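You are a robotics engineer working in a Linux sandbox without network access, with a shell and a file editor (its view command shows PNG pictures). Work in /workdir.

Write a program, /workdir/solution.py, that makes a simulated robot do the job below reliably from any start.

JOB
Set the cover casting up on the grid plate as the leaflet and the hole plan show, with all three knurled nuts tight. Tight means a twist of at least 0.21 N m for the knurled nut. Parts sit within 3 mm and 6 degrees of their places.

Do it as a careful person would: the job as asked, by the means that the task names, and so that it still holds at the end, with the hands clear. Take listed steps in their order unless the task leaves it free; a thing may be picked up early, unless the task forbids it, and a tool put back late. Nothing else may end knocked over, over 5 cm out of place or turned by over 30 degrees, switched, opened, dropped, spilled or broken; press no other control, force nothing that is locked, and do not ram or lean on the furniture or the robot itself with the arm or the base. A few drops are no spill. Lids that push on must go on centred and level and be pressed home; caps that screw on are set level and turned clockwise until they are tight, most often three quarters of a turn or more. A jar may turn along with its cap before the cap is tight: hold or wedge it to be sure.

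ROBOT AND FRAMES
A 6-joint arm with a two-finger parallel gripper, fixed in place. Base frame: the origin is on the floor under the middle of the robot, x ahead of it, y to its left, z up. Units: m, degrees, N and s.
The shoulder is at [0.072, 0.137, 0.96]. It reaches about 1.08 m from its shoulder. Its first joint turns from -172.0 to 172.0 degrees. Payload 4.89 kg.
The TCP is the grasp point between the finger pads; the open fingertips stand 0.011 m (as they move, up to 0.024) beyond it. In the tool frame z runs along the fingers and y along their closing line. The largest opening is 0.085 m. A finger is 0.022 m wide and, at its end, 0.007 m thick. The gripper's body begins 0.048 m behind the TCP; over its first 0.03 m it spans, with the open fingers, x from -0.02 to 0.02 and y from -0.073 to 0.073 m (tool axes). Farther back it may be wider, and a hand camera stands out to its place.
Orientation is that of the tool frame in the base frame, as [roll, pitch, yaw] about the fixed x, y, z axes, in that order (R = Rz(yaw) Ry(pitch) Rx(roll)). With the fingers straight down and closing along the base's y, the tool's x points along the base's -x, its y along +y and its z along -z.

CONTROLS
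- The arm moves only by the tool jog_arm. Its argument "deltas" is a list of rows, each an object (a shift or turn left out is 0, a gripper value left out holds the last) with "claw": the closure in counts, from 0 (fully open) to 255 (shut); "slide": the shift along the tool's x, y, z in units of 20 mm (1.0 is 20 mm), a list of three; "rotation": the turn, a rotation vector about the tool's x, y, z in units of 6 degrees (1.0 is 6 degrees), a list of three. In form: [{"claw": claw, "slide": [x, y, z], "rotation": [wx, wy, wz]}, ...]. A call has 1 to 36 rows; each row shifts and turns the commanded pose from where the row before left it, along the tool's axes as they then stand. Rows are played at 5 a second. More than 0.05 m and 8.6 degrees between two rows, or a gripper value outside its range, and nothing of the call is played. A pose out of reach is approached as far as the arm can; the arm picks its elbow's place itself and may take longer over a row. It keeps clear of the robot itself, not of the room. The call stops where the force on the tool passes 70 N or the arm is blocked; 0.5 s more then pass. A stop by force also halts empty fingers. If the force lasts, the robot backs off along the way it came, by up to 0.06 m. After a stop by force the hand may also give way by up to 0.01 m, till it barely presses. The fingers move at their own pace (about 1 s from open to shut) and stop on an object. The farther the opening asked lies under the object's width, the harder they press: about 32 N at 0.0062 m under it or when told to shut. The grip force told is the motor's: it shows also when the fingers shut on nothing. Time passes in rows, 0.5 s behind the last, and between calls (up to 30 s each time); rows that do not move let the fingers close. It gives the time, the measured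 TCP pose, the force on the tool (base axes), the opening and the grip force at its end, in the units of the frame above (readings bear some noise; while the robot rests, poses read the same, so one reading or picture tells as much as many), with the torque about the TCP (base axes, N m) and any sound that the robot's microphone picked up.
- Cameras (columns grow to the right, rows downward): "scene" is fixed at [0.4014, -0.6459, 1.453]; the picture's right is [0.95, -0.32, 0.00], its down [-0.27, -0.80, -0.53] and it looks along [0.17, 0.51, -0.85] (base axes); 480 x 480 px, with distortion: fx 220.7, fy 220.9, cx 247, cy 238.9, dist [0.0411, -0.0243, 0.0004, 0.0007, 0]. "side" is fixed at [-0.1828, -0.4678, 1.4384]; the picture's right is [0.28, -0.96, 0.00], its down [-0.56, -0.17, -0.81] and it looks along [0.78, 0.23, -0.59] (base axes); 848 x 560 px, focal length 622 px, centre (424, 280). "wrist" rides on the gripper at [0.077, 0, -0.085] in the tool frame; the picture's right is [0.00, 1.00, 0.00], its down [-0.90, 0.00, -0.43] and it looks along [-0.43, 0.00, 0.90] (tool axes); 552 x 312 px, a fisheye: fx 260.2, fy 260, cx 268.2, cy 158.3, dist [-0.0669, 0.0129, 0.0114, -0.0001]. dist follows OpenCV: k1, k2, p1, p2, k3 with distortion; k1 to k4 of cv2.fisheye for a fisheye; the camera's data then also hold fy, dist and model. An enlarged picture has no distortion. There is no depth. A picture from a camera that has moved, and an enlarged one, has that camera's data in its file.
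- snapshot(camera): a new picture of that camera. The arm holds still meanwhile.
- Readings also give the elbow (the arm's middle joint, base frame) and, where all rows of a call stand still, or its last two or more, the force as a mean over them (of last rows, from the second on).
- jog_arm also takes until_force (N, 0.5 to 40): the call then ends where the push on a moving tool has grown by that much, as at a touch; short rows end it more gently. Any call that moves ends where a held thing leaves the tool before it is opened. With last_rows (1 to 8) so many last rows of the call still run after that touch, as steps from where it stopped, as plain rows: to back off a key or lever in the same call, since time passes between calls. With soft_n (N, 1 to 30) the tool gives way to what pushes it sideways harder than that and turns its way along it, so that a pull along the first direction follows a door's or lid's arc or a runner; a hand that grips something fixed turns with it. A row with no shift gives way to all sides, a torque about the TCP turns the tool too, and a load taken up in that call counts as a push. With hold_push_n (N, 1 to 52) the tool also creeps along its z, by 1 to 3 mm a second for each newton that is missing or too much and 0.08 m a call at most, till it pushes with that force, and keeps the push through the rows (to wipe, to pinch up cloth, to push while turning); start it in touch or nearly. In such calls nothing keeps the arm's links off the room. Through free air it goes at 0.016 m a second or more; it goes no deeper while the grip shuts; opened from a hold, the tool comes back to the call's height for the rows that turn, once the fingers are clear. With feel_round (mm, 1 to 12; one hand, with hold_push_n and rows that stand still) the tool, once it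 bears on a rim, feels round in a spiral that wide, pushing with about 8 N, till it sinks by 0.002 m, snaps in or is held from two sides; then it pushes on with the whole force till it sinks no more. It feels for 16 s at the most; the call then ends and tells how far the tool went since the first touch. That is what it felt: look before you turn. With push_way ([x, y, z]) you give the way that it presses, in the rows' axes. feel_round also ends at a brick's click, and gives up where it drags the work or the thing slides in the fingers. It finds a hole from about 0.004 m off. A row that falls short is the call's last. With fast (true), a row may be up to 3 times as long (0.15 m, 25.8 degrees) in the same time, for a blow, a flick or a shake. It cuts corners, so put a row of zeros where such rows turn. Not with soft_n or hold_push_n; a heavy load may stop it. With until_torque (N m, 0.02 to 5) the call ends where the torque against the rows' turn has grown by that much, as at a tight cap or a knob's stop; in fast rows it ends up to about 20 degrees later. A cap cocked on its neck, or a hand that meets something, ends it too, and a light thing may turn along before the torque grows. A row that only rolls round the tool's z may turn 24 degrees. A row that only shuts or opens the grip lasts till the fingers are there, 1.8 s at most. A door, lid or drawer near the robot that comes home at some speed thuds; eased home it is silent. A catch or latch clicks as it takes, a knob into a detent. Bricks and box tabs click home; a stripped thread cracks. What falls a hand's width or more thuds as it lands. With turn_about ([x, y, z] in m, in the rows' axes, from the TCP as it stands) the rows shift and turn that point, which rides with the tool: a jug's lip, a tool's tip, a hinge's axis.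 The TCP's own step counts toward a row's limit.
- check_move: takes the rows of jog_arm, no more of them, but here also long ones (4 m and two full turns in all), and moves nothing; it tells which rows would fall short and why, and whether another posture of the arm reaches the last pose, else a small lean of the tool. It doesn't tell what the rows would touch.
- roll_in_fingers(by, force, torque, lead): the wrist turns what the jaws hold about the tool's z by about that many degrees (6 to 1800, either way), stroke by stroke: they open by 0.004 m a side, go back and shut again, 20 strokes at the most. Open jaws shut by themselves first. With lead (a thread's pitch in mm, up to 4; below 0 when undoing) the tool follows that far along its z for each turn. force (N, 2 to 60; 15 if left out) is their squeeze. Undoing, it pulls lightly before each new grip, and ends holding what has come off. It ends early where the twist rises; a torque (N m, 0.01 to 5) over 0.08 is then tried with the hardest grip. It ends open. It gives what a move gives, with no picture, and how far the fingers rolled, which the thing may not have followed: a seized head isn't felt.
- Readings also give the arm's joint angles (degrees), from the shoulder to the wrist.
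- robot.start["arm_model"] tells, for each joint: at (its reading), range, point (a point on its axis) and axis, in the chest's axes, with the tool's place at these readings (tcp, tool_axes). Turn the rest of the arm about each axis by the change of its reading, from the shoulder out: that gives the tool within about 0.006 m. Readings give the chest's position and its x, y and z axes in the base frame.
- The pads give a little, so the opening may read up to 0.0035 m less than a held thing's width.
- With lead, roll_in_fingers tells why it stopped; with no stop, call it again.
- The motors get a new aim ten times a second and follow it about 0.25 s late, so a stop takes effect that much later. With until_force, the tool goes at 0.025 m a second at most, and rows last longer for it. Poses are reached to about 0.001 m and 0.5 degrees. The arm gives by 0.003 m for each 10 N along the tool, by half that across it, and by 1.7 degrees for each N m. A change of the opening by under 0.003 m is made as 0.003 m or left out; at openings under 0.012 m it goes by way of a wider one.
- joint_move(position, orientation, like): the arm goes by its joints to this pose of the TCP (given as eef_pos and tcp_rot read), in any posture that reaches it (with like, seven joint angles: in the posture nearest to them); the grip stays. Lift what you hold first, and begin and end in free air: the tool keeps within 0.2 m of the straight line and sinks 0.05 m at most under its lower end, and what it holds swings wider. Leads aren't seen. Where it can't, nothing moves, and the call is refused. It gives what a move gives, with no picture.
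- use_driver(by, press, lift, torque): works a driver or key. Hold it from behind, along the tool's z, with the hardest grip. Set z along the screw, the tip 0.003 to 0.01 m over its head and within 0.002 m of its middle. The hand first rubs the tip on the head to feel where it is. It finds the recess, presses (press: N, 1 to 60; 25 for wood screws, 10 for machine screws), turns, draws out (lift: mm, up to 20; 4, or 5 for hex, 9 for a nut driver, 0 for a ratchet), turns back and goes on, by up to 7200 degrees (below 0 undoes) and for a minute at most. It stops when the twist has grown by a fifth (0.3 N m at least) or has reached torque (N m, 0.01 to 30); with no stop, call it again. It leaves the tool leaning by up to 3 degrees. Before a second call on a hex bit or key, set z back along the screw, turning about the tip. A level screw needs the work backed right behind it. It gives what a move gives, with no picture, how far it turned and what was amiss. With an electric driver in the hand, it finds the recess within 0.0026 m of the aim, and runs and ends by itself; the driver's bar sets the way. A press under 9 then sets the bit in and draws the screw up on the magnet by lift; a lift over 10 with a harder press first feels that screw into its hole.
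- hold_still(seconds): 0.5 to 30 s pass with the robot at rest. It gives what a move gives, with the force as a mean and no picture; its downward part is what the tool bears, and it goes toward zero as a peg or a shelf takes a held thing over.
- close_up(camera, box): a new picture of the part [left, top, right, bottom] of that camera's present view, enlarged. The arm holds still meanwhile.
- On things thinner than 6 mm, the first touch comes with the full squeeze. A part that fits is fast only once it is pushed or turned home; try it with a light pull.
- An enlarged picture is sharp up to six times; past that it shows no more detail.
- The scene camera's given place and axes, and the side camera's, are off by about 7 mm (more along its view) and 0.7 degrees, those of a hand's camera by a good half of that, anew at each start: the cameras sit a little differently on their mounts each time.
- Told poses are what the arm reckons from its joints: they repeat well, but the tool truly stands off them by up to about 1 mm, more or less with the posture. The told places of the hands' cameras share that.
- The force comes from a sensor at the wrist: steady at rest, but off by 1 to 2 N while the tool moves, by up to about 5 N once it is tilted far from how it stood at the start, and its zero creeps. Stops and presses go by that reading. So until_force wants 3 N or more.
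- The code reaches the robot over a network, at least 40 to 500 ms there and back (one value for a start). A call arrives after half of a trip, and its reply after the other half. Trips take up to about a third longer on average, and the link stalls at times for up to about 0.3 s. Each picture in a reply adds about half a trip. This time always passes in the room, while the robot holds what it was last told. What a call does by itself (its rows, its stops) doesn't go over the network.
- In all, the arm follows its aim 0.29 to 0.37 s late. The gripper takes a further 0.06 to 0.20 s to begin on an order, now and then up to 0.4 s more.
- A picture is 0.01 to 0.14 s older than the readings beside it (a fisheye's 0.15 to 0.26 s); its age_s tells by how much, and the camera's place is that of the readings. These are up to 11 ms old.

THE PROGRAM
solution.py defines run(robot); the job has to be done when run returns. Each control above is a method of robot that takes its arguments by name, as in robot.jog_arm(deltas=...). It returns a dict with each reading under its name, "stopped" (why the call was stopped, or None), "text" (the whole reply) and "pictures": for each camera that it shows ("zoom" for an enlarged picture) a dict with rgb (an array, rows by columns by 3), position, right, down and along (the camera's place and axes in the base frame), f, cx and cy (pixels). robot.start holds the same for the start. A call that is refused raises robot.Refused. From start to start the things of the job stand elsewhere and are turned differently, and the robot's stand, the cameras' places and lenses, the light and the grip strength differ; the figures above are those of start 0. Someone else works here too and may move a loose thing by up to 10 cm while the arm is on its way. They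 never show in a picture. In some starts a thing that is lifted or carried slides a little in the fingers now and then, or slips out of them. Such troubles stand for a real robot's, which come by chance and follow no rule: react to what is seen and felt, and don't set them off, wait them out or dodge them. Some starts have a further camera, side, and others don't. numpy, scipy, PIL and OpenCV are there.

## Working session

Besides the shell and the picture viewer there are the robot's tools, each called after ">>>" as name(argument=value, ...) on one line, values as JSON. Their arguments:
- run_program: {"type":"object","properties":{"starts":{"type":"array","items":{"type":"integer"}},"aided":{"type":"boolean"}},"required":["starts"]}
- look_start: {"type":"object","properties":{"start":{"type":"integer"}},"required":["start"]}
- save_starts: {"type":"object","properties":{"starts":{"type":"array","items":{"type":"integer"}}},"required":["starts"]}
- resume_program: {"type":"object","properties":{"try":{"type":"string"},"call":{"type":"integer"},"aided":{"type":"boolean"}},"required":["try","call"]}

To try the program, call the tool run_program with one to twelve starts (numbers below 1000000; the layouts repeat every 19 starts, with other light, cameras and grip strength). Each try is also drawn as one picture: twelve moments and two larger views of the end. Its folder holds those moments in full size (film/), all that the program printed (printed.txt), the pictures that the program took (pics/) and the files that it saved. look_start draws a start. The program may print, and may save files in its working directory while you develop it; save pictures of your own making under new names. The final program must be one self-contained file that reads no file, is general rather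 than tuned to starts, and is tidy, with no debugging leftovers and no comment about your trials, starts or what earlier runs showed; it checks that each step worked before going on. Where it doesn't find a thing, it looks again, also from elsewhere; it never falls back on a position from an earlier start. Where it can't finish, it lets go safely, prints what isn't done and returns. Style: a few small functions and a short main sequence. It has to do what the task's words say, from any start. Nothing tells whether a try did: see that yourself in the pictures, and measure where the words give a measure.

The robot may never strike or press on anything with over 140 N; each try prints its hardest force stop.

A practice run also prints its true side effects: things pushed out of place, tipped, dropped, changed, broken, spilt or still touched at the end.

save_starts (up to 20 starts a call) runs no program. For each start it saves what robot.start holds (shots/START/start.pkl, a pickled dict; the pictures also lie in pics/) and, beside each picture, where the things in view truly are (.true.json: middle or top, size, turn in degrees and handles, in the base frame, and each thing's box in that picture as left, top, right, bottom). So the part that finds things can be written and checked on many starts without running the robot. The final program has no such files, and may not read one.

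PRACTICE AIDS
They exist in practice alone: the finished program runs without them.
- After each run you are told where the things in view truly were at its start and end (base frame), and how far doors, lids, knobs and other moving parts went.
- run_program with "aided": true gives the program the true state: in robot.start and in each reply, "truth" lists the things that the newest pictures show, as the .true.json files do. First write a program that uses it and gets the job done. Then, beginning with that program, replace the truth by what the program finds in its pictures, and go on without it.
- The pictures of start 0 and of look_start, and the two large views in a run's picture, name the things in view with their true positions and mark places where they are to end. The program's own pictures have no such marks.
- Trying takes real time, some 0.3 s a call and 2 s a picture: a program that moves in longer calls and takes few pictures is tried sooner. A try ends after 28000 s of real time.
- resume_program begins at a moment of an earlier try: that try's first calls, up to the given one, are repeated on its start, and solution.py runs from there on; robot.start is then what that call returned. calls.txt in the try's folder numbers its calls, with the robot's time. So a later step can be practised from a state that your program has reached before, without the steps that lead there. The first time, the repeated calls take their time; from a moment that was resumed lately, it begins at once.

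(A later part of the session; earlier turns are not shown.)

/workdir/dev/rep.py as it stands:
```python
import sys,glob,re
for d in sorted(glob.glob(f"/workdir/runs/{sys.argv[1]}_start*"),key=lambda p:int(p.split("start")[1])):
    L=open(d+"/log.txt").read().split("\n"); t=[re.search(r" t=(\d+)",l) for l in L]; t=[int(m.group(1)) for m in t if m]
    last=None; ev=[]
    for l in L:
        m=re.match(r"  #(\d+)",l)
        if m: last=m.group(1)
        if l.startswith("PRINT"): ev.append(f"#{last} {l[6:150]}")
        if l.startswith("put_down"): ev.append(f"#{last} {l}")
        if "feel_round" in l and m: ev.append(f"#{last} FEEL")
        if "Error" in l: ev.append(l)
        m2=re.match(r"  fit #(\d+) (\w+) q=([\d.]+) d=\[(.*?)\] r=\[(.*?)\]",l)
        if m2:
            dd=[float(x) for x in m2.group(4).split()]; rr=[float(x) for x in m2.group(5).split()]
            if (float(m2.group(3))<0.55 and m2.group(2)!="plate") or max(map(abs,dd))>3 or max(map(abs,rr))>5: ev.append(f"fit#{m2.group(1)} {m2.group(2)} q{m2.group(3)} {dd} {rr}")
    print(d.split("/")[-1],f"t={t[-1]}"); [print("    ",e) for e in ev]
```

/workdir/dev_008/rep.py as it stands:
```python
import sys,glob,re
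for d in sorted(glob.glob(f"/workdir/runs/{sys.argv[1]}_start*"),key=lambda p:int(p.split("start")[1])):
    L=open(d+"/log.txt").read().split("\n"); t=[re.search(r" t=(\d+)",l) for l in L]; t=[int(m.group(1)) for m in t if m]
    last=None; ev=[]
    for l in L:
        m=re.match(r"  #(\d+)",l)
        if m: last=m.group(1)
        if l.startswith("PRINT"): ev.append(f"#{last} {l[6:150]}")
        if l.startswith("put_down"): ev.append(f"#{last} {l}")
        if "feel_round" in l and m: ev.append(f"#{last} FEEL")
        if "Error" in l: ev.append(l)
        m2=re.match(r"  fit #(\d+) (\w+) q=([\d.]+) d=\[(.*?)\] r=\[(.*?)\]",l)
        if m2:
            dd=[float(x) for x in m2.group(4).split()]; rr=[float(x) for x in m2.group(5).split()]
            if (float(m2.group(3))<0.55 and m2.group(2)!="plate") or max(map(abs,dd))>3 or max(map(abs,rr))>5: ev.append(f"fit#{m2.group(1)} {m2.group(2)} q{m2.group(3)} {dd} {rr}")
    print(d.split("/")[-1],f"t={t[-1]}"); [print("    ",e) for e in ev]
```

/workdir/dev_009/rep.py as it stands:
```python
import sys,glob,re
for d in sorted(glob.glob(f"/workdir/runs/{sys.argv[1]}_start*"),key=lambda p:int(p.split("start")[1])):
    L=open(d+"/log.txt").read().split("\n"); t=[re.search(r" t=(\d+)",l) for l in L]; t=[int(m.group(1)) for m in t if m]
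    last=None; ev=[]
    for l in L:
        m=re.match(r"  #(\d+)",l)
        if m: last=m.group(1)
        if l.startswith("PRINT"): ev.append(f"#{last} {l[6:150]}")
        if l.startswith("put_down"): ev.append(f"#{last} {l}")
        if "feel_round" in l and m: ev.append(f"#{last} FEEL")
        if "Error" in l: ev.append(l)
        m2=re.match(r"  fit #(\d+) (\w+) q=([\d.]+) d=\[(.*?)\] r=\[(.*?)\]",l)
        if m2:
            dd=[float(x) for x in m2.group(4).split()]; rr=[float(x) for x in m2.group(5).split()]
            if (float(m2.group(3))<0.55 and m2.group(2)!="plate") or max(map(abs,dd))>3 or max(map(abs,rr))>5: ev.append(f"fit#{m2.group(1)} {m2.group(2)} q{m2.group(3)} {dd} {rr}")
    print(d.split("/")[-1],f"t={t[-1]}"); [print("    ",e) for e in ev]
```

View /workdir/v/a.jpg

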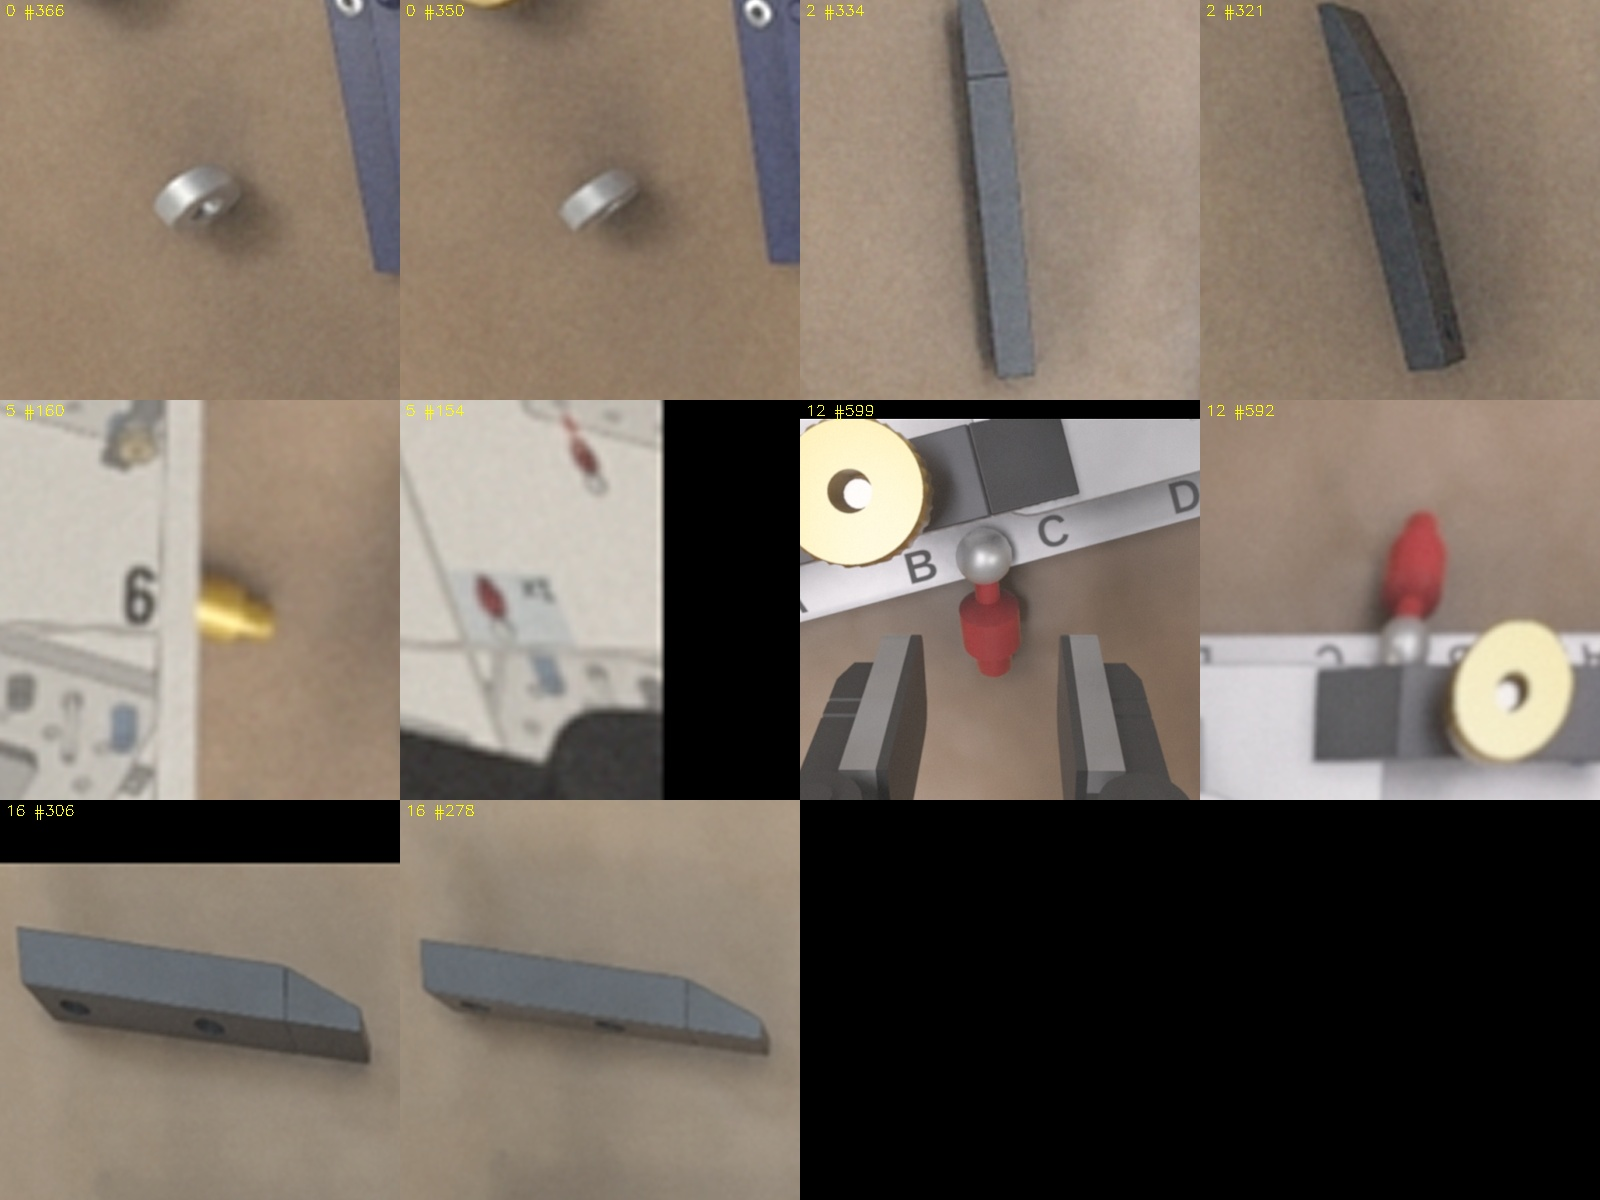

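```bash
cd /workdir/dev; grep -n "" /workdir/runs/013_start12/log.txt | sed -n "/('ball'/,\$p" | grep -v "jog_arm rows=[0-9]*  " | sed 's/sheet.*holder\[[^]]*\]//' | cut -c1-220 | head -70; python3 rep.py 013 | grep -v "no .* was found\|not where"
```

```text
616:install ======== ('ball', 'G5', -12, 0)
617:pick ball at [ -74. -154.    4.] cost 1.3 lean 0/0
620:  fit #495 ball q=0.90 d=[ 0.1 -0.1  0.2] r=[0.  0.1 0. ]
621:  rivals [(0, 0.9)]
623:  #497 t=1497 jog_arm rows=14 {'until_force': 5} pos=[0.5486, -0.1601, 0.7804] F=[-0.2, -0.2, 0.1] T=[0.05, -0.06, 0.05] w=0.0252 g=0.1 stop=None
627:PRINT ball for G5: TEST DROP at row 2
628:free_hand 
635:stock:  ball[ -70. -121.]
636:pick ball at [ -70. -121.    4.] cost 2.1 lean 12/12
639:  fit #515 ball q=0.42 d=[-1.   1.1 -0.1] r=[-0.1  0.1 -0. ]
640:  rivals [(0, 0.43), (90, 0.73), (90, 0.45)]
641:  TROUBLE in pick : the ball is not where it was
642:PRINT ball for G5: the ball is not where it was
643:free_hand 
649:stock:  ball[ -69. -121.]
650:pick ball at [ -69. -121.    4.] cost 3.8 lean 24/24
653:  fit #528 ball q=0.38 d=[ 2.4 -1.3  0.6] r=[ 0.1 -0.1  0. ]
654:  rivals [(0, 0.36), (90, 0.69), (90, 0.45)]
655:  TROUBLE in pick : the ball is not where it was
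656:PRINT ball for G5: the ball is not where it was
657:free_hand 
664:stock:  ball[ -70. -120.]
665:pick ball at [ -70. -120.    5.] cost 4.1 lean 35/35
668:  fit #543 ball q=0.56 d=[-5.8  3.6 -0.3] r=[ 0.1 -0.   0. ]
669:  rivals [(0, 0.56), (90, 0.49), (90, 0.56)]
670:pick ball at [ -68. -126.    4.] cost 2.3 lean 24/24
673:  fit #546 ball q=0.53 d=[ 1.  -0.4  0. ] r=[-0.  0. -0.]
674:  rivals [(0, 0.51), (90, 0.55), (90, 0.69)]
676:  #548 t=1584 jog_arm rows=14 {'until_force': 5} pos=[0.557, -0.1802, 0.7807] F=[-0.8, -0.8, -0.8] T=[0.12, -0.16, 0.05] w=0.0252 g=0.1 stop=None
678:  TROUBLE in pick : the fingers did not get round it
679:PRINT ball for G5: the fingers did not get round it
680:free_hand 
687:stock:  ball[ -70. -129.]L
688:pick ball at [ -70. -129.  -10.] cost 4.4 lean 42/55
691:  fit #563 ball q=0.61 d=[ 2.8 -2.3  0.2] r=[-1.1  2.6  5.1]
692:  rivals [(0, 0.62), (90, 0.76)]
694:  #565 t=1613 jog_arm rows=14 {'until_force': 5} pos=[0.5546, -0.1759, 0.771] F=[-1.2, -1.7, -0.7] T=[0.23, -0.2, 0.16] w=0.0252 g=0.0 stop=None
697:line_up to [120.  80. -12.]
699:  TROUBLE in line_up : stopped in row 3: the held thing left the tool; the commanded pose is now the measured one
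700:PRINT ball for G5: stopped in row 3: the held thing left the tool; the commanded pose is now the measured one
701:free_hand 
708:stock:  ball[ -70. -121.]
709:pick ball at [ -70. -121.    4.] cost 4.5 lean 35/35
712:  fit #583 ball q=0.55 d=[-2.   0.9  0.2] r=[0. 0. 0.]
713:  rivals [(0, 0.54), (90, 0.69), (90, 0.31)]
715:  #585 t=1653 jog_arm rows=14 {'until_force': 5} pos=[0.5578, -0.1725, 0.7805] F=[-0.9, -0.7, -0.9] T=[0.08, -0.15, 0.09] w=0.0259 g=0.0 stop=None
717:  TROUBLE in pick : the fingers did not get round it
718:PRINT ball for G5: the fingers did not get round it
719:free_hand 
725:stock:  ball[ -64. -120.]
726:pick ball at [ -64. -120.    4.] cost 3.9 lean 24/24
729:  fit #599 ball q=0.54 d=[ 1.2 -0.5  0.1] r=[-0.  -0.1  0. ]
730:  rivals [(0, 0.54)]
732:  #601 t=1690 jog_arm rows=14 {'until_force': 5} pos=[0.5595, -0.1832, 0.7815] F=[-0.4, -0.7, -0.7] T=[0.1, -0.1, 0.04] w=0.0256 g=0.1 stop=None
734:  TROUBLE in pick : the fingers did not get round it
735:PRINT ball for G5: the fingers did not get round it
736:  TROUBLE in install : the ball could not be set at G5
737:PRINT Stopped: the ball could not be set at G5. Not done: ball at G5
738:free_hand 
013_start0 t=716
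     fit#37 button q0.52 [0.2, -0.1, -0.0] [-0.0, 0.0, 0.0]
     #102 heel for A1: TEST DROP at row 1
     #208 clamp for D4: TEST DROP at row 3
     #242 washer for B1: TEST DROP at row 2
     #276 washer for F1: TEST DROP at row 0
     #367 Stopped: the washer could not be set at D4. Not done: washer at D4, nut at B1, nut at F1, nut at D4, ball at G5
013_start2 t=878
     #28 button for C1: TEST DROP at row 3
     #76 put_down at [  6. 167.   5.]
     fit#84 button q0.26 [-4.8, -0.7, 0.2] [-0.3, 0.4, -12.5]
     #195 clamp for B1: TEST DROP at row 2
     #229 clamp for F1: TEST DROP at row 2
     #253 FEEL
     fit#259 clamp q0.36 [-3.8, 1.6, 0.0] [0.0, -0.0, 0.4]
     fit#274 clamp q0.37 [-3.1, 0.7, 0.0] [0.0, -0.0, 0.6]
     fit#287 clamp q0.42 [-0.1, -1.3, -0.0] [0.0, -0.0, -0.3]
     fit#302 clamp q0.34 [-0.2, -1.7, 0.1] [0.0, -0.0, 0.4]
     fit#315 clamp q0.31 [-3.0, 0.7, 0.1] [-0.0, 0.0, -0.4]
     fit#330 clamp q0.39 [-0.1, -1.3, -0.1] [0.0, -0.0, -0.2]
     fit#343 clamp q0.39 [-2.0, 0.5, 0.1] [0.0, -0.0, 0.2]
     #342 Stopped: the clamp could not be set at D4. Not done: clamp at D4, washer at B1, washer at F1, washer at D4, nut at B1, nut at F1, nut at D4, bal
013_start5 t=381
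     #71 dowel for C3: TEST DROP at row 3
     #163 Stopped: the dowel could not be set at E2. Not done: dowel at E2, heel at A1, heel at G1, heel at D5, casting at D2, clamp at B1, clamp at F1, c
013_start9 t=1482
     #73 dowel for C3: TEST DROP at row 3
     #152 heel for D5: TEST DROP at row 4
     #171 put_down at [-270.  140.    5.]
     #228 clamp for F1: TEST DROP at row 4
     #252 FEEL
     #277 washer for B1: TEST DROP at row 3
     #311 washer for F1: TEST DROP at row 1
     #359 nut for B1: TEST DROP at row 0
     fit#391 nut q0.43 [-0.1, 0.2, -0.6] [0.0, 0.0, -0.0]
     #415 put_down at [210. -32.   6.]
     #427 put_down at [218. -37.   4.]
     #463 The casting is set up and its three nuts are tight.
013_start12 t=1692
     #57 button for D3: TEST DROP at row 0
     fit#72 button q0.89 [-0.5, -0.4, 0.1] [7.1, -3.4, 0.5]
     #76 put_down at [-90. 167.   6.]
     fit#84 button q0.94 [3.1, 4.0, 0.0] [0.9, -1.2, 0.6]
     #119 dowel for E2: TEST DROP at row 4
     fit#134 dowel q1.00 [-1.2, 0.1, 0.2] [1.5, -7.4, 0.5]
     #138 put_down at [350. 115.   7.]
     #181 heel for G1: TEST DROP at row 0
     #245 clamp for B1: TEST DROP at row 0
     fit#280 clamp q0.75 [3.7, 0.1, 0.4] [-0.2, 0.5, 0.1]
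     #293 clamp for D4: TEST DROP at row 0
     #327 washer for B1: TEST DROP at row 3
     #361 washer for F1: TEST DROP at row 4
     #395 washer for D4: TEST DROP at row 1
     #446 nut for F1: TEST DROP at row 0
     #500 ball for G5: TEST DROP at row 2
     fit#515 ball q0.42 [-1.0, 1.1, -0.1] [-0.1, 0.1, -0.0]
     fit#528 ball q0.38 [2.4, -1.3, 0.6] [0.1, -0.1, 0.0]
     fit#543 ball q0.56 [-5.8, 3.6, -0.3] [0.1, -0.0, 0.0]
     fit#546 ball q0.53 [1.0, -0.4, 0.0] [-0.0, 0.0, -0.0]
     #549 ball for G5: the fingers did not get round it
     fit#563 ball q0.61 [2.8, -2.3, 0.2] [-1.1, 2.6, 5.1]
     #568 ball for G5: stopped in row 3: the held thing left the tool; the commanded pose is now the measured one
     #586 ball for G5: the fingers did not get round it
     fit#599 ball q0.54 [1.2, -0.5, 0.1] [-0.0, -0.1, 0.0]
     #602 ball for G5: the fingers did not get round it
     #602 Stopped: the ball could not be set at G5. Not done: ball at G5
013_start16 t=760
     #26 button for C1: the fingers did not get round it
     #125 FEEL
     #181 clamp for B1: TEST DROP at row 1
     #229 clamp for D4: TEST DROP at row 4
     fit#244 clamp q0.36 [-2.8, -0.5, -0.0] [0.0, -0.0, 0.6]
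     fit#257 clamp q0.42 [0.3, -3.8, -0.3] [0.0, -0.0, -0.6]
     fit#272 clamp q0.35 [5.5, -8.4, -0.0] [0.0, -0.0, 0.5]
     fit#285 clamp q0.21 [-5.3, 1.5, -0.0] [0.0, -0.0, 0.1]
     fit#300 clamp q0.34 [0.3, -3.5, -0.0] [0.0, -0.0, 0.6]
     #309 clamp for D4: there is no room to grip the clamp
     #309 Stopped: the clamp could not be set at D4. Not done: clamp at D4, washer at B1, washer at F1, washer at D4, nut at B1, nut at F1, nut at D4, bal
```

```bash
cd /workdir/runs; f(){ grep -B$3 -A$4 "^  #$2 " 013_start$1/log.txt | sed 's/sheet.*holder\[[^]]*\]//; s/T=\[[^]]*\]//' | cut -c1-210; echo; }; f 2 253 16 8; f 9 252 16 8; f 16 125 16 6;  grep -A50 "fit #391" 013_start9/log.txt | grep -v "jog_arm" | sed 's/sheet.*holder\[[^]]*\]//' | cut -c1-200; grep -B8 -A12 "fit #84 " 013_start2/log.txt | cut -c1-170
```

```text
pick clamp at [378. 128. -16.] cost 3.0 lean 0/0
  #242 t=594 jog_arm rows=22  pos=[0.4239, -0.679, 0.8631] F=[-0.6, -0.3, -0.2]  w=0.0292 g=0.0 stop=None
  #243 t=595 jog_arm rows=3  pos=[0.4254, -0.679, 0.8364] F=[-0.3, -0.8, 0.0]  w=0.0292 g=0.0 stop=None
  fit #244 clamp q=1.00 d=[-0.   0.  -0.2] r=[0.  0.  0.2]
  rivals [(0, 1.0), (0, 1.0)]
  #245 t=598 jog_arm rows=3  pos=[0.425, -0.678, 0.8115] F=[-0.4, -0.4, -0.1]  w=0.0292 g=0.1 stop=None
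  #246 t=602 jog_arm rows=14 {'until_force': 5} pos=[0.4255, -0.6785, 0.7679] F=[-1.0, -0.8, 0.0]  w=0.0292 g=0.1 stop=None
  #247 t=603 jog_arm rows=1  pos=[0.4256, -0.6785, 0.7669] F=[-1.0, -1.5, 0.0]  w=0.0219 g=34.9 stop=None
  #248 t=605 jog_arm rows=6  pos=[0.4255, -0.678, 0.7973] F=[-0.6, -0.3, -2.5]  w=0.0219 g=34.6 stop=None
line_up to [ 80. -80.  30.]
  #249 t=610 jog_arm rows=20  pos=[0.4909, -0.322, 0.8623] F=[-0.5, -1.1, -1.9]  w=0.0219 g=34.6 stop=None
  fit #250 clamp q=0.92 d=[-2.6 -0.9 -0. ] r=[-0.1  0.8  0.1]
  fit #250 plate q=1.00 d=[0.2 0.1 0. ] r=[-0. -0. -0.]
seat home [ 0.4933 -0.3199  0.8186]
  #251 t=613 jog_arm rows=3  pos=[0.4937, -0.3189, 0.8504] F=[-0.8, -0.4, -1.6]  w=0.0219 g=35.0 stop=None
  #252 t=615 jog_arm rows=25 {'until_force': 8} pos=[0.4937, -0.3194, 0.8476] F=[-1.3, -1.1, -0.1]  w=0.0219 g=35.0 stop=stopped in row 6: the force on the tool changed by as much as was asked; the commanded po
  #253 t=620 jog_arm rows=5 {'hold_push_n': 10, 'feel_round': 4, 'push_way': [0.01396218033914527, 1.222980050563649e-16, 0.9999025240093039]} pos=[0.4925, -0.3199, 0.8186] F=[-0.5, -0.5, -0.5]  w=0.0219 g=35.0
      ["joints allow a turn about the tool's z of: [90.0, -260.0]", 'the tool went since the first touch: [-0.0012, -0.0007, -0.0288]', 'stopped in row 5: it sank and bears again, or is held from two sides; the
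  #254 t=622 jog_arm rows=1  pos=[0.4925, -0.32, 0.8187] F=[-0.7, 0.0, -0.7]  w=0.0297 g=0.0 stop=None
  #255 t=624 jog_arm rows=6  pos=[0.4923, -0.3198, 0.8686] F=[-0.8, -0.3, -0.7]  w=0.0297 g=0.1 stop=None
is_home 
  fit #256 clamp q=0.92 d=[-0.4  0.5 -0.6] r=[ 0.1 -0.1 -0.2]
install ======== ('clamp', 'D4', 30, -90)
pick clamp at [609.  74. -17.] cost 3.1 lean 0/0
  #257 t=629 jog_arm rows=16  pos=[0.2271, -0.8069, 0.8626] F=[-1.0, -0.2, -0.1]  w=0.0297 g=0.0 stop=None

pick clamp at [ 104. -162.  -16.] cost 2.6 lean 0/0
  #241 t=557 jog_arm rows=16  pos=[0.3439, -0.2791, 0.8623] F=[-0.3, -0.3, -0.1]  w=0.0297 g=0.0 stop=None
  #242 t=558 jog_arm rows=3  pos=[0.3456, -0.2809, 0.8368] F=[-0.2, 0.2, 0.4]  w=0.0297 g=0.0 stop=None
  fit #243 clamp q=1.00 d=[-0.5  0.  -0.4] r=[0. 0. 0.]
  rivals [(0, 0.99)]
  #244 t=560 jog_arm rows=3  pos=[0.3433, -0.2808, 0.8108] F=[-0.6, 0.1, 0.3]  w=0.0297 g=0.2 stop=None
  #245 t=564 jog_arm rows=14 {'until_force': 5} pos=[0.345, -0.2803, 0.7664] F=[-0.3, -0.1, 0.4]  w=0.0297 g=0.0 stop=None
  #246 t=565 jog_arm rows=1  pos=[0.345, -0.2803, 0.7664] F=[-0.2, -0.5, 0.0]  w=0.022 g=26.4 stop=None
  #247 t=567 jog_arm rows=6  pos=[0.3449, -0.2807, 0.7961] F=[-0.4, -0.4, -2.1]  w=0.022 g=26.8 stop=None
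line_up to [ 80. -80.  30.]
  #248 t=572 jog_arm rows=20  pos=[0.4212, -0.3212, 0.8635] F=[-0.4, -0.1, -1.3]  w=0.022 g=26.3 stop=None
  fit #249 clamp q=0.87 d=[1.2 0.9 1. ] r=[ 0.   0.6 -0. ]
  fit #249 plate q=1.00 d=[ 0.3  0.5 -0.1] r=[ 0. -0.  0.]
seat home [ 0.4203 -0.3211  0.8188]
  #250 t=574 jog_arm rows=3  pos=[0.4206, -0.3202, 0.8509] F=[-0.6, 0.3, -1.3]  w=0.022 g=26.7 stop=None
  #251 t=576 jog_arm rows=26 {'until_force': 8} pos=[0.4206, -0.3204, 0.8475] F=[-0.5, -0.2, 1.2]  w=0.022 g=26.6 stop=stopped in row 7: the force on the tool changed by as much as was asked; the commanded pose
  #252 t=580 jog_arm rows=5 {'hold_push_n': 10, 'feel_round': 4, 'push_way': [0.006981260297961553, 0.00698109016957277, 0.9999512620046522]} pos=[0.4205, -0.3216, 0.8185] F=[-0.1, 0.0, -0.1]  w=0.022 g=26.1 st
      ["joints allow a turn about the tool's z of: [90.0, -250.0]", 'the tool went since the first touch: [-0.0003, -0.0014, -0.0289]', 'stopped in row 5: it sank and bears again, or is held from two sides; the
  #253 t=582 jog_arm rows=1  pos=[0.4205, -0.3217, 0.8185] F=[-0.7, 0.1, 0.5]  w=0.0297 g=0.0 stop=None
  #254 t=584 jog_arm rows=6  pos=[0.4202, -0.3216, 0.8687] F=[-0.5, 0.3, -0.5]  w=0.0297 g=0.1 stop=None
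is_home 
  fit #255 clamp q=0.91 d=[ 0.3  0.1 -0.5] r=[ 0. -0. -0.]
install ======== ('clamp', 'D4', 30, -90)
pick clamp at [ 249. -175.  -16.] cost 3.1 lean 0/0
  #256 t=590 jog_arm rows=23  pos=[0.2339, -0.3748, 0.8619] F=[-0.3, -0.2, 0.3]  w=0.0297 g=0.1 stop=None

pick heel at [-106.  166.    2.] cost 0.4 lean 0/0
  #114 t=283 jog_arm rows=9  pos=[0.8696, -0.3638, 0.8614] F=[-0.2, -0.1, -0.3]  w=0.0256 g=0.1 stop=None
  fit #115 heel q=0.72 d=[-0.3  0.1  0.1] r=[ 0.   0.1 -0. ]
  rivals [(0, 0.71)]
  #116 t=285 jog_arm rows=3  pos=[0.867, -0.3641, 0.8326] F=[-0.1, -0.1, 0.5]  w=0.0256 g=0.0 stop=None
  #117 t=289 jog_arm rows=14 {'until_force': 5} pos=[0.8691, -0.3636, 0.7869] F=[0.1, 0.0, 0.4]  w=0.0256 g=0.0 stop=None
  #118 t=290 jog_arm rows=1  pos=[0.869, -0.3637, 0.7871] F=[-0.3, 0.2, 0.6]  w=0.0176 g=40.0 stop=None
  #119 t=292 jog_arm rows=6  pos=[0.8692, -0.3637, 0.8167] F=[0.0, 0.0, -0.5]  w=0.0176 g=39.4 stop=None
line_up to [-120.  -80.  -12.]
  #120 t=296 jog_arm rows=12  pos=[0.7041, -0.1795, 0.8832] F=[-0.1, -0.3, 0.0]  w=0.0176 g=39.8 stop=None
  #121 t=298 jog_arm rows=4  pos=[0.7047, -0.1799, 0.8309] F=[-0.3, -0.1, -0.3]  w=0.0176 g=39.6 stop=None
  fit #122 heel q=0.98 d=[ 0.3 -0.  -0.4] r=[ 0.4  1.8 -0. ]
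  fit #122 plate q=1.00 d=[-0.2  0.  -0. ] r=[-0.  0. -0.]
seat home [ 0.7044 -0.1799  0.7965]
  #123 t=300 jog_arm rows=3  pos=[0.7048, -0.18, 0.8121] F=[-0.4, -0.5, 0.4]  w=0.0176 g=39.8 stop=None
  #124 t=302 jog_arm rows=15 {'until_force': 8} pos=[0.7042, -0.1803, 0.8077] F=[-0.6, -0.1, 0.6]  w=0.0176 g=40.1 stop=stopped in row 8: the force on the tool changed by as much as was asked; the commanded pos
  #125 t=305 jog_arm rows=5 {'hold_push_n': 10, 'feel_round': 4, 'push_way': [0.026176948307873153, -0.00872354513260875, 0.9996192610877432]} pos=[0.7036, -0.1804, 0.7971] F=[-0.3, 0.0, 1.6]  w=0.0176 g=39.7 s
      ["joints allow a turn about the tool's z of: [230.0, -110.0]", 'the tool went since the first touch: [-0.0002, -0.0001, -0.0105]', 'stopped in row 5: it sank and bears again, or is held from two sides; th
  #126 t=306 jog_arm rows=1  pos=[0.7036, -0.1804, 0.7971] F=[0.0, 0.1, 0.3]  w=0.0253 g=0.1 stop=None
  #127 t=308 jog_arm rows=6  pos=[0.7038, -0.1806, 0.8471] F=[0.1, 0.1, -0.3]  w=0.0253 g=0.0 stop=None
is_home 
  fit #128 heel q=1.00 d=[-0.4 -0.3 -0.1] r=[-0.  0.  0.]
install ======== ('heel', 'G1', -12, 0)

  fit #391 nut q=0.43 d=[-0.1  0.2 -0.6] r=[ 0.  0. -0.]
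  rivals [(0, 0.44), (90, 0.45), (90, 0.58), (180, 0.74)]
pick nut at [167. 108. -13.] cost 0.5 lean 0/0
  fit #394 nut q=0.91 d=[-0.7 -0.3 -0.4] r=[ 0. -0.  0.]
  rivals [(0, 0.91), (90, 0.54), (90, 0.51), (180, 0.45)]
line_up to [ 80. -80.  49.]
  fit #400 nut q=0.87 d=[-0.5  0.3 -0.4] r=[-0.1 -0.1  0. ]
  fit #400 plate q=1.00 d=[-0.2  0.4 -0. ] r=[ 0.  0. -0.]
screw_down home [ 0.4208 -0.3209  0.84  ]
  #403 t=1106 roll_in_fingers rows=0 {'by': 1800.0, 'force': 20, 'torque': 0.35, 'lead': 1.25} pos=[0.4206, -0.321, 0.8444] F=[-0.5, 0.7, 0.3] T=[-0.06, -0.07, 0.0] w=0.0423 g=0.0 stop=None
      ['fingers rolled: 1050.0', 'strokes: 7']
  #404 t=1167 roll_in_fingers rows=0 {'by': 1800.0, 'force': 20, 'torque': 0.35, 'lead': 1.25} pos=[0.4205, -0.3212, 0.8412] F=[-0.6, 0.4, 1.2] T=[-0.04, -0.07, 0.0] w=0.0423 g=0.0 stop=None
      ['fingers rolled: 900.0', 'strokes: 6']
  #405 t=1204 roll_in_fingers rows=0 {'by': 1800.0, 'force': 20, 'torque': 0.35, 'lead': 1.25} pos=[0.4203, -0.321, 0.8414] F=[-0.5, 0.9, 0.2] T=[-0.1, -0.05, -0.01] w=0.0423 g=0.0 stop=the twist at t
      ['fingers rolled: 242.0', 'strokes: 4', 'stopped: the twist at the wrist rose to the torque asked for']
is_home 
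  fit #408 nut q=0.76 d=[ 0.3  0.3 -0.5] r=[-0. -0.  0.]
install ======== ('nut', 'D4', 49, 0)
pick nut at [449. -21. -13.] cost 5.2 lean 45/45
  fit #411 nut q=0.69 d=[-0.1  0.6  0.5] r=[-0. -0. -0.]
  rivals [(0, 0.52), (90, 0.4), (90, 0.41), (180, 0.7)]
put_down at [210. -32.   6.]
pick nut at [210. -50.  -7.] cost 5.0 lean 38/52
  fit #423 nut q=0.68 d=[-2.7 -1.3 -0. ] r=[-3.  -2.6  0.7]
  rivals [(0, 0.44), (90, 0.66), (90, 0.66), (180, 0.36)]
  #77 t=215 jog_arm rows=24  pos=[0.7177, -0.4435, 0.8653] F=[-0.4, -0.2, -1.0] T=[0.01, -0.05, 0.01] w=0.0321 g=34.8 stop=None
  #78 t=217 jog_arm rows=4  pos=[0.7176, -0.4425, 0.7879] F=[0.0, 0.3, -0.2] T=[-0.04, -0.01, 0.01] w=0.0321 g=34.5 stop=None
  #79 t=221 jog_arm rows=19 {'until_force': 4} pos=[0.7178, -0.4427, 0.7683] F=[-0.3, 0.1, 0.4] T=[-0.03, -0.07, 0.02] w=0.0321 g=35.0 stop=stopped in row 17: the force o
  #80 t=223 jog_arm rows=1  pos=[0.7177, -0.4427, 0.7683] F=[-0.7, -0.1, -0.2] T=[0.02, -0.1, 0.02] w=0.0408 g=0.1 stop=None
  #81 t=225 jog_arm rows=6  pos=[0.7175, -0.4428, 0.8179] F=[0.0, -0.4, -0.3] T=[0.06, 0.0, 0.0] w=0.0408 g=0.1 stop=None
pick button at [ -0. 170. -12.] cost 5.9 lean 35/55
  #82 t=230 jog_arm rows=19  pos=[0.7182, -0.4215, 0.8587] F=[-1.3, -0.4, 0.4] T=[0.09, -0.14, 0.15] w=0.0267 g=0.0 stop=None
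  #83 t=231 jog_arm rows=3  pos=[0.7184, -0.4212, 0.8399] F=[-1.7, -0.5, 0.5] T=[0.09, -0.19, 0.18] w=0.0267 g=0.1 stop=None
  fit #84 button q=0.26 d=[-4.8 -0.7  0.2] r=[ -0.3   0.4 -12.5]
  rivals [(90, 0.93), (90, 0.69), (180, 0.51)]
pick button at [  6. 166. -12.] cost 5.9 lean 35/55
  #85 t=234 jog_arm rows=4  pos=[0.7113, -0.4229, 0.8587] F=[-0.5, -0.2, 0.3] T=[0.05, -0.05, 0.09] w=0.0267 g=0.1 stop=None
  #86 t=236 jog_arm rows=3  pos=[0.7114, -0.4227, 0.8397] F=[-1.2, 0.0, 0.7] T=[0.06, -0.13, 0.15] w=0.0267 g=0.0 stop=None
  fit #87 button q=0.80 d=[-0.1 -0.   0.1] r=[ 0.4 -1.1  0.2]
  rivals [(90, 0.81), (90, 0.71), (180, 0.54)]
  #88 t=238 jog_arm rows=3  pos=[0.711, -0.4233, 0.8163] F=[-0.8, 0.1, 0.7] T=[0.05, -0.07, 0.09] w=0.0267 g=0.0 stop=None
  #89 t=242 jog_arm rows=14 {'until_force': 5} pos=[0.7107, -0.4228, 0.7704] F=[-1.4, -0.1, 1.2] T=[0.12, -0.12, 0.16] w=0.0267 g=0.1 stop=None
  #90 t=243 jog_arm rows=1  pos=[0.7107, -0.4228, 0.7704] F=[-1.5, -0.3, 1.1] T=[0.14, -0.11, 0.16] w=0.0197 g=34.4 stop=None
  #91 t=245 jog_arm rows=6  pos=[0.7109, -0.4228, 0.8002] F=[-1.6, -0.3, -0.8] T=[0.03, -0.18, 0.16] w=0.0197 g=34.7 stop=None
line_up to [  0.   0. -12.]
  #92 t=250 jog_arm rows=20  pos=[0.5942, -0.339, 0.8753] F=[2.0, 2.2, 1.4] T=[-0.38, 0.29, 0.04] w=0.0197 g=34.8 stop=None
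```

```bash
cd /workdir; ls; ls dev; wc -l dev/p*.py; cat /tmp/ed.py; cat dev/build.py
```

```text
dev
dev_008
dev_009
pics
runs
shots
solution.py
start0
v
__pycache__
base0.py
build.py
cal0.npy
cal0.py
data.py
dims.py
p1_geometry.py
p2_shapes.py
p3_arm.py
p4_view.py
p5_fit.py
p6_plate.py
p7_bench.py
p8_grips.py
p9_job.py
rect.py
rep.py
t_8.py
t_dims2.py
t_dims3.py
t_dims4.py
t_fp.py
t_g.py
t_h2.py
t_h3.py
t_hand.py
t_inhand.py
t_mc.py
t_plan.py
t_s2.py
t_survey.py
t_weak.py
t_where.py
tail.py
viz.py
x_drop.py
x_resume.py
x_t.py
x_tight.py
   89 dev/p1_geometry.py
  139 dev/p2_shapes.py
  128 dev/p3_arm.py
  129 dev/p4_view.py
  134 dev/p5_fit.py
   90 dev/p6_plate.py
  225 dev/p7_bench.py
  169 dev/p8_grips.py
  239 dev/p9_job.py
 1342 total
def sub(f,a,b,n=1):
    f="/workdir/dev/"+f; s=open(f).read(); assert s.count(a)>=1,(f,a); open(f,"w").write(s.replace(a,b) if n==0 else s.replace(a,b,n))
import glob,sys
s="".join(open(f).read() for f in sorted(glob.glob("/workdir/dev/p[0-9]*_*.py")))
if sys.argv[1]!="final": s+=open("/workdir/dev/tail.py").read()
for extra in sys.argv[2:]: s+=open(extra).read()
compile(s,"solution.py","exec"); open("/workdir/solution.py","w").write(s); print(len(s.splitlines()),"lines")
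```

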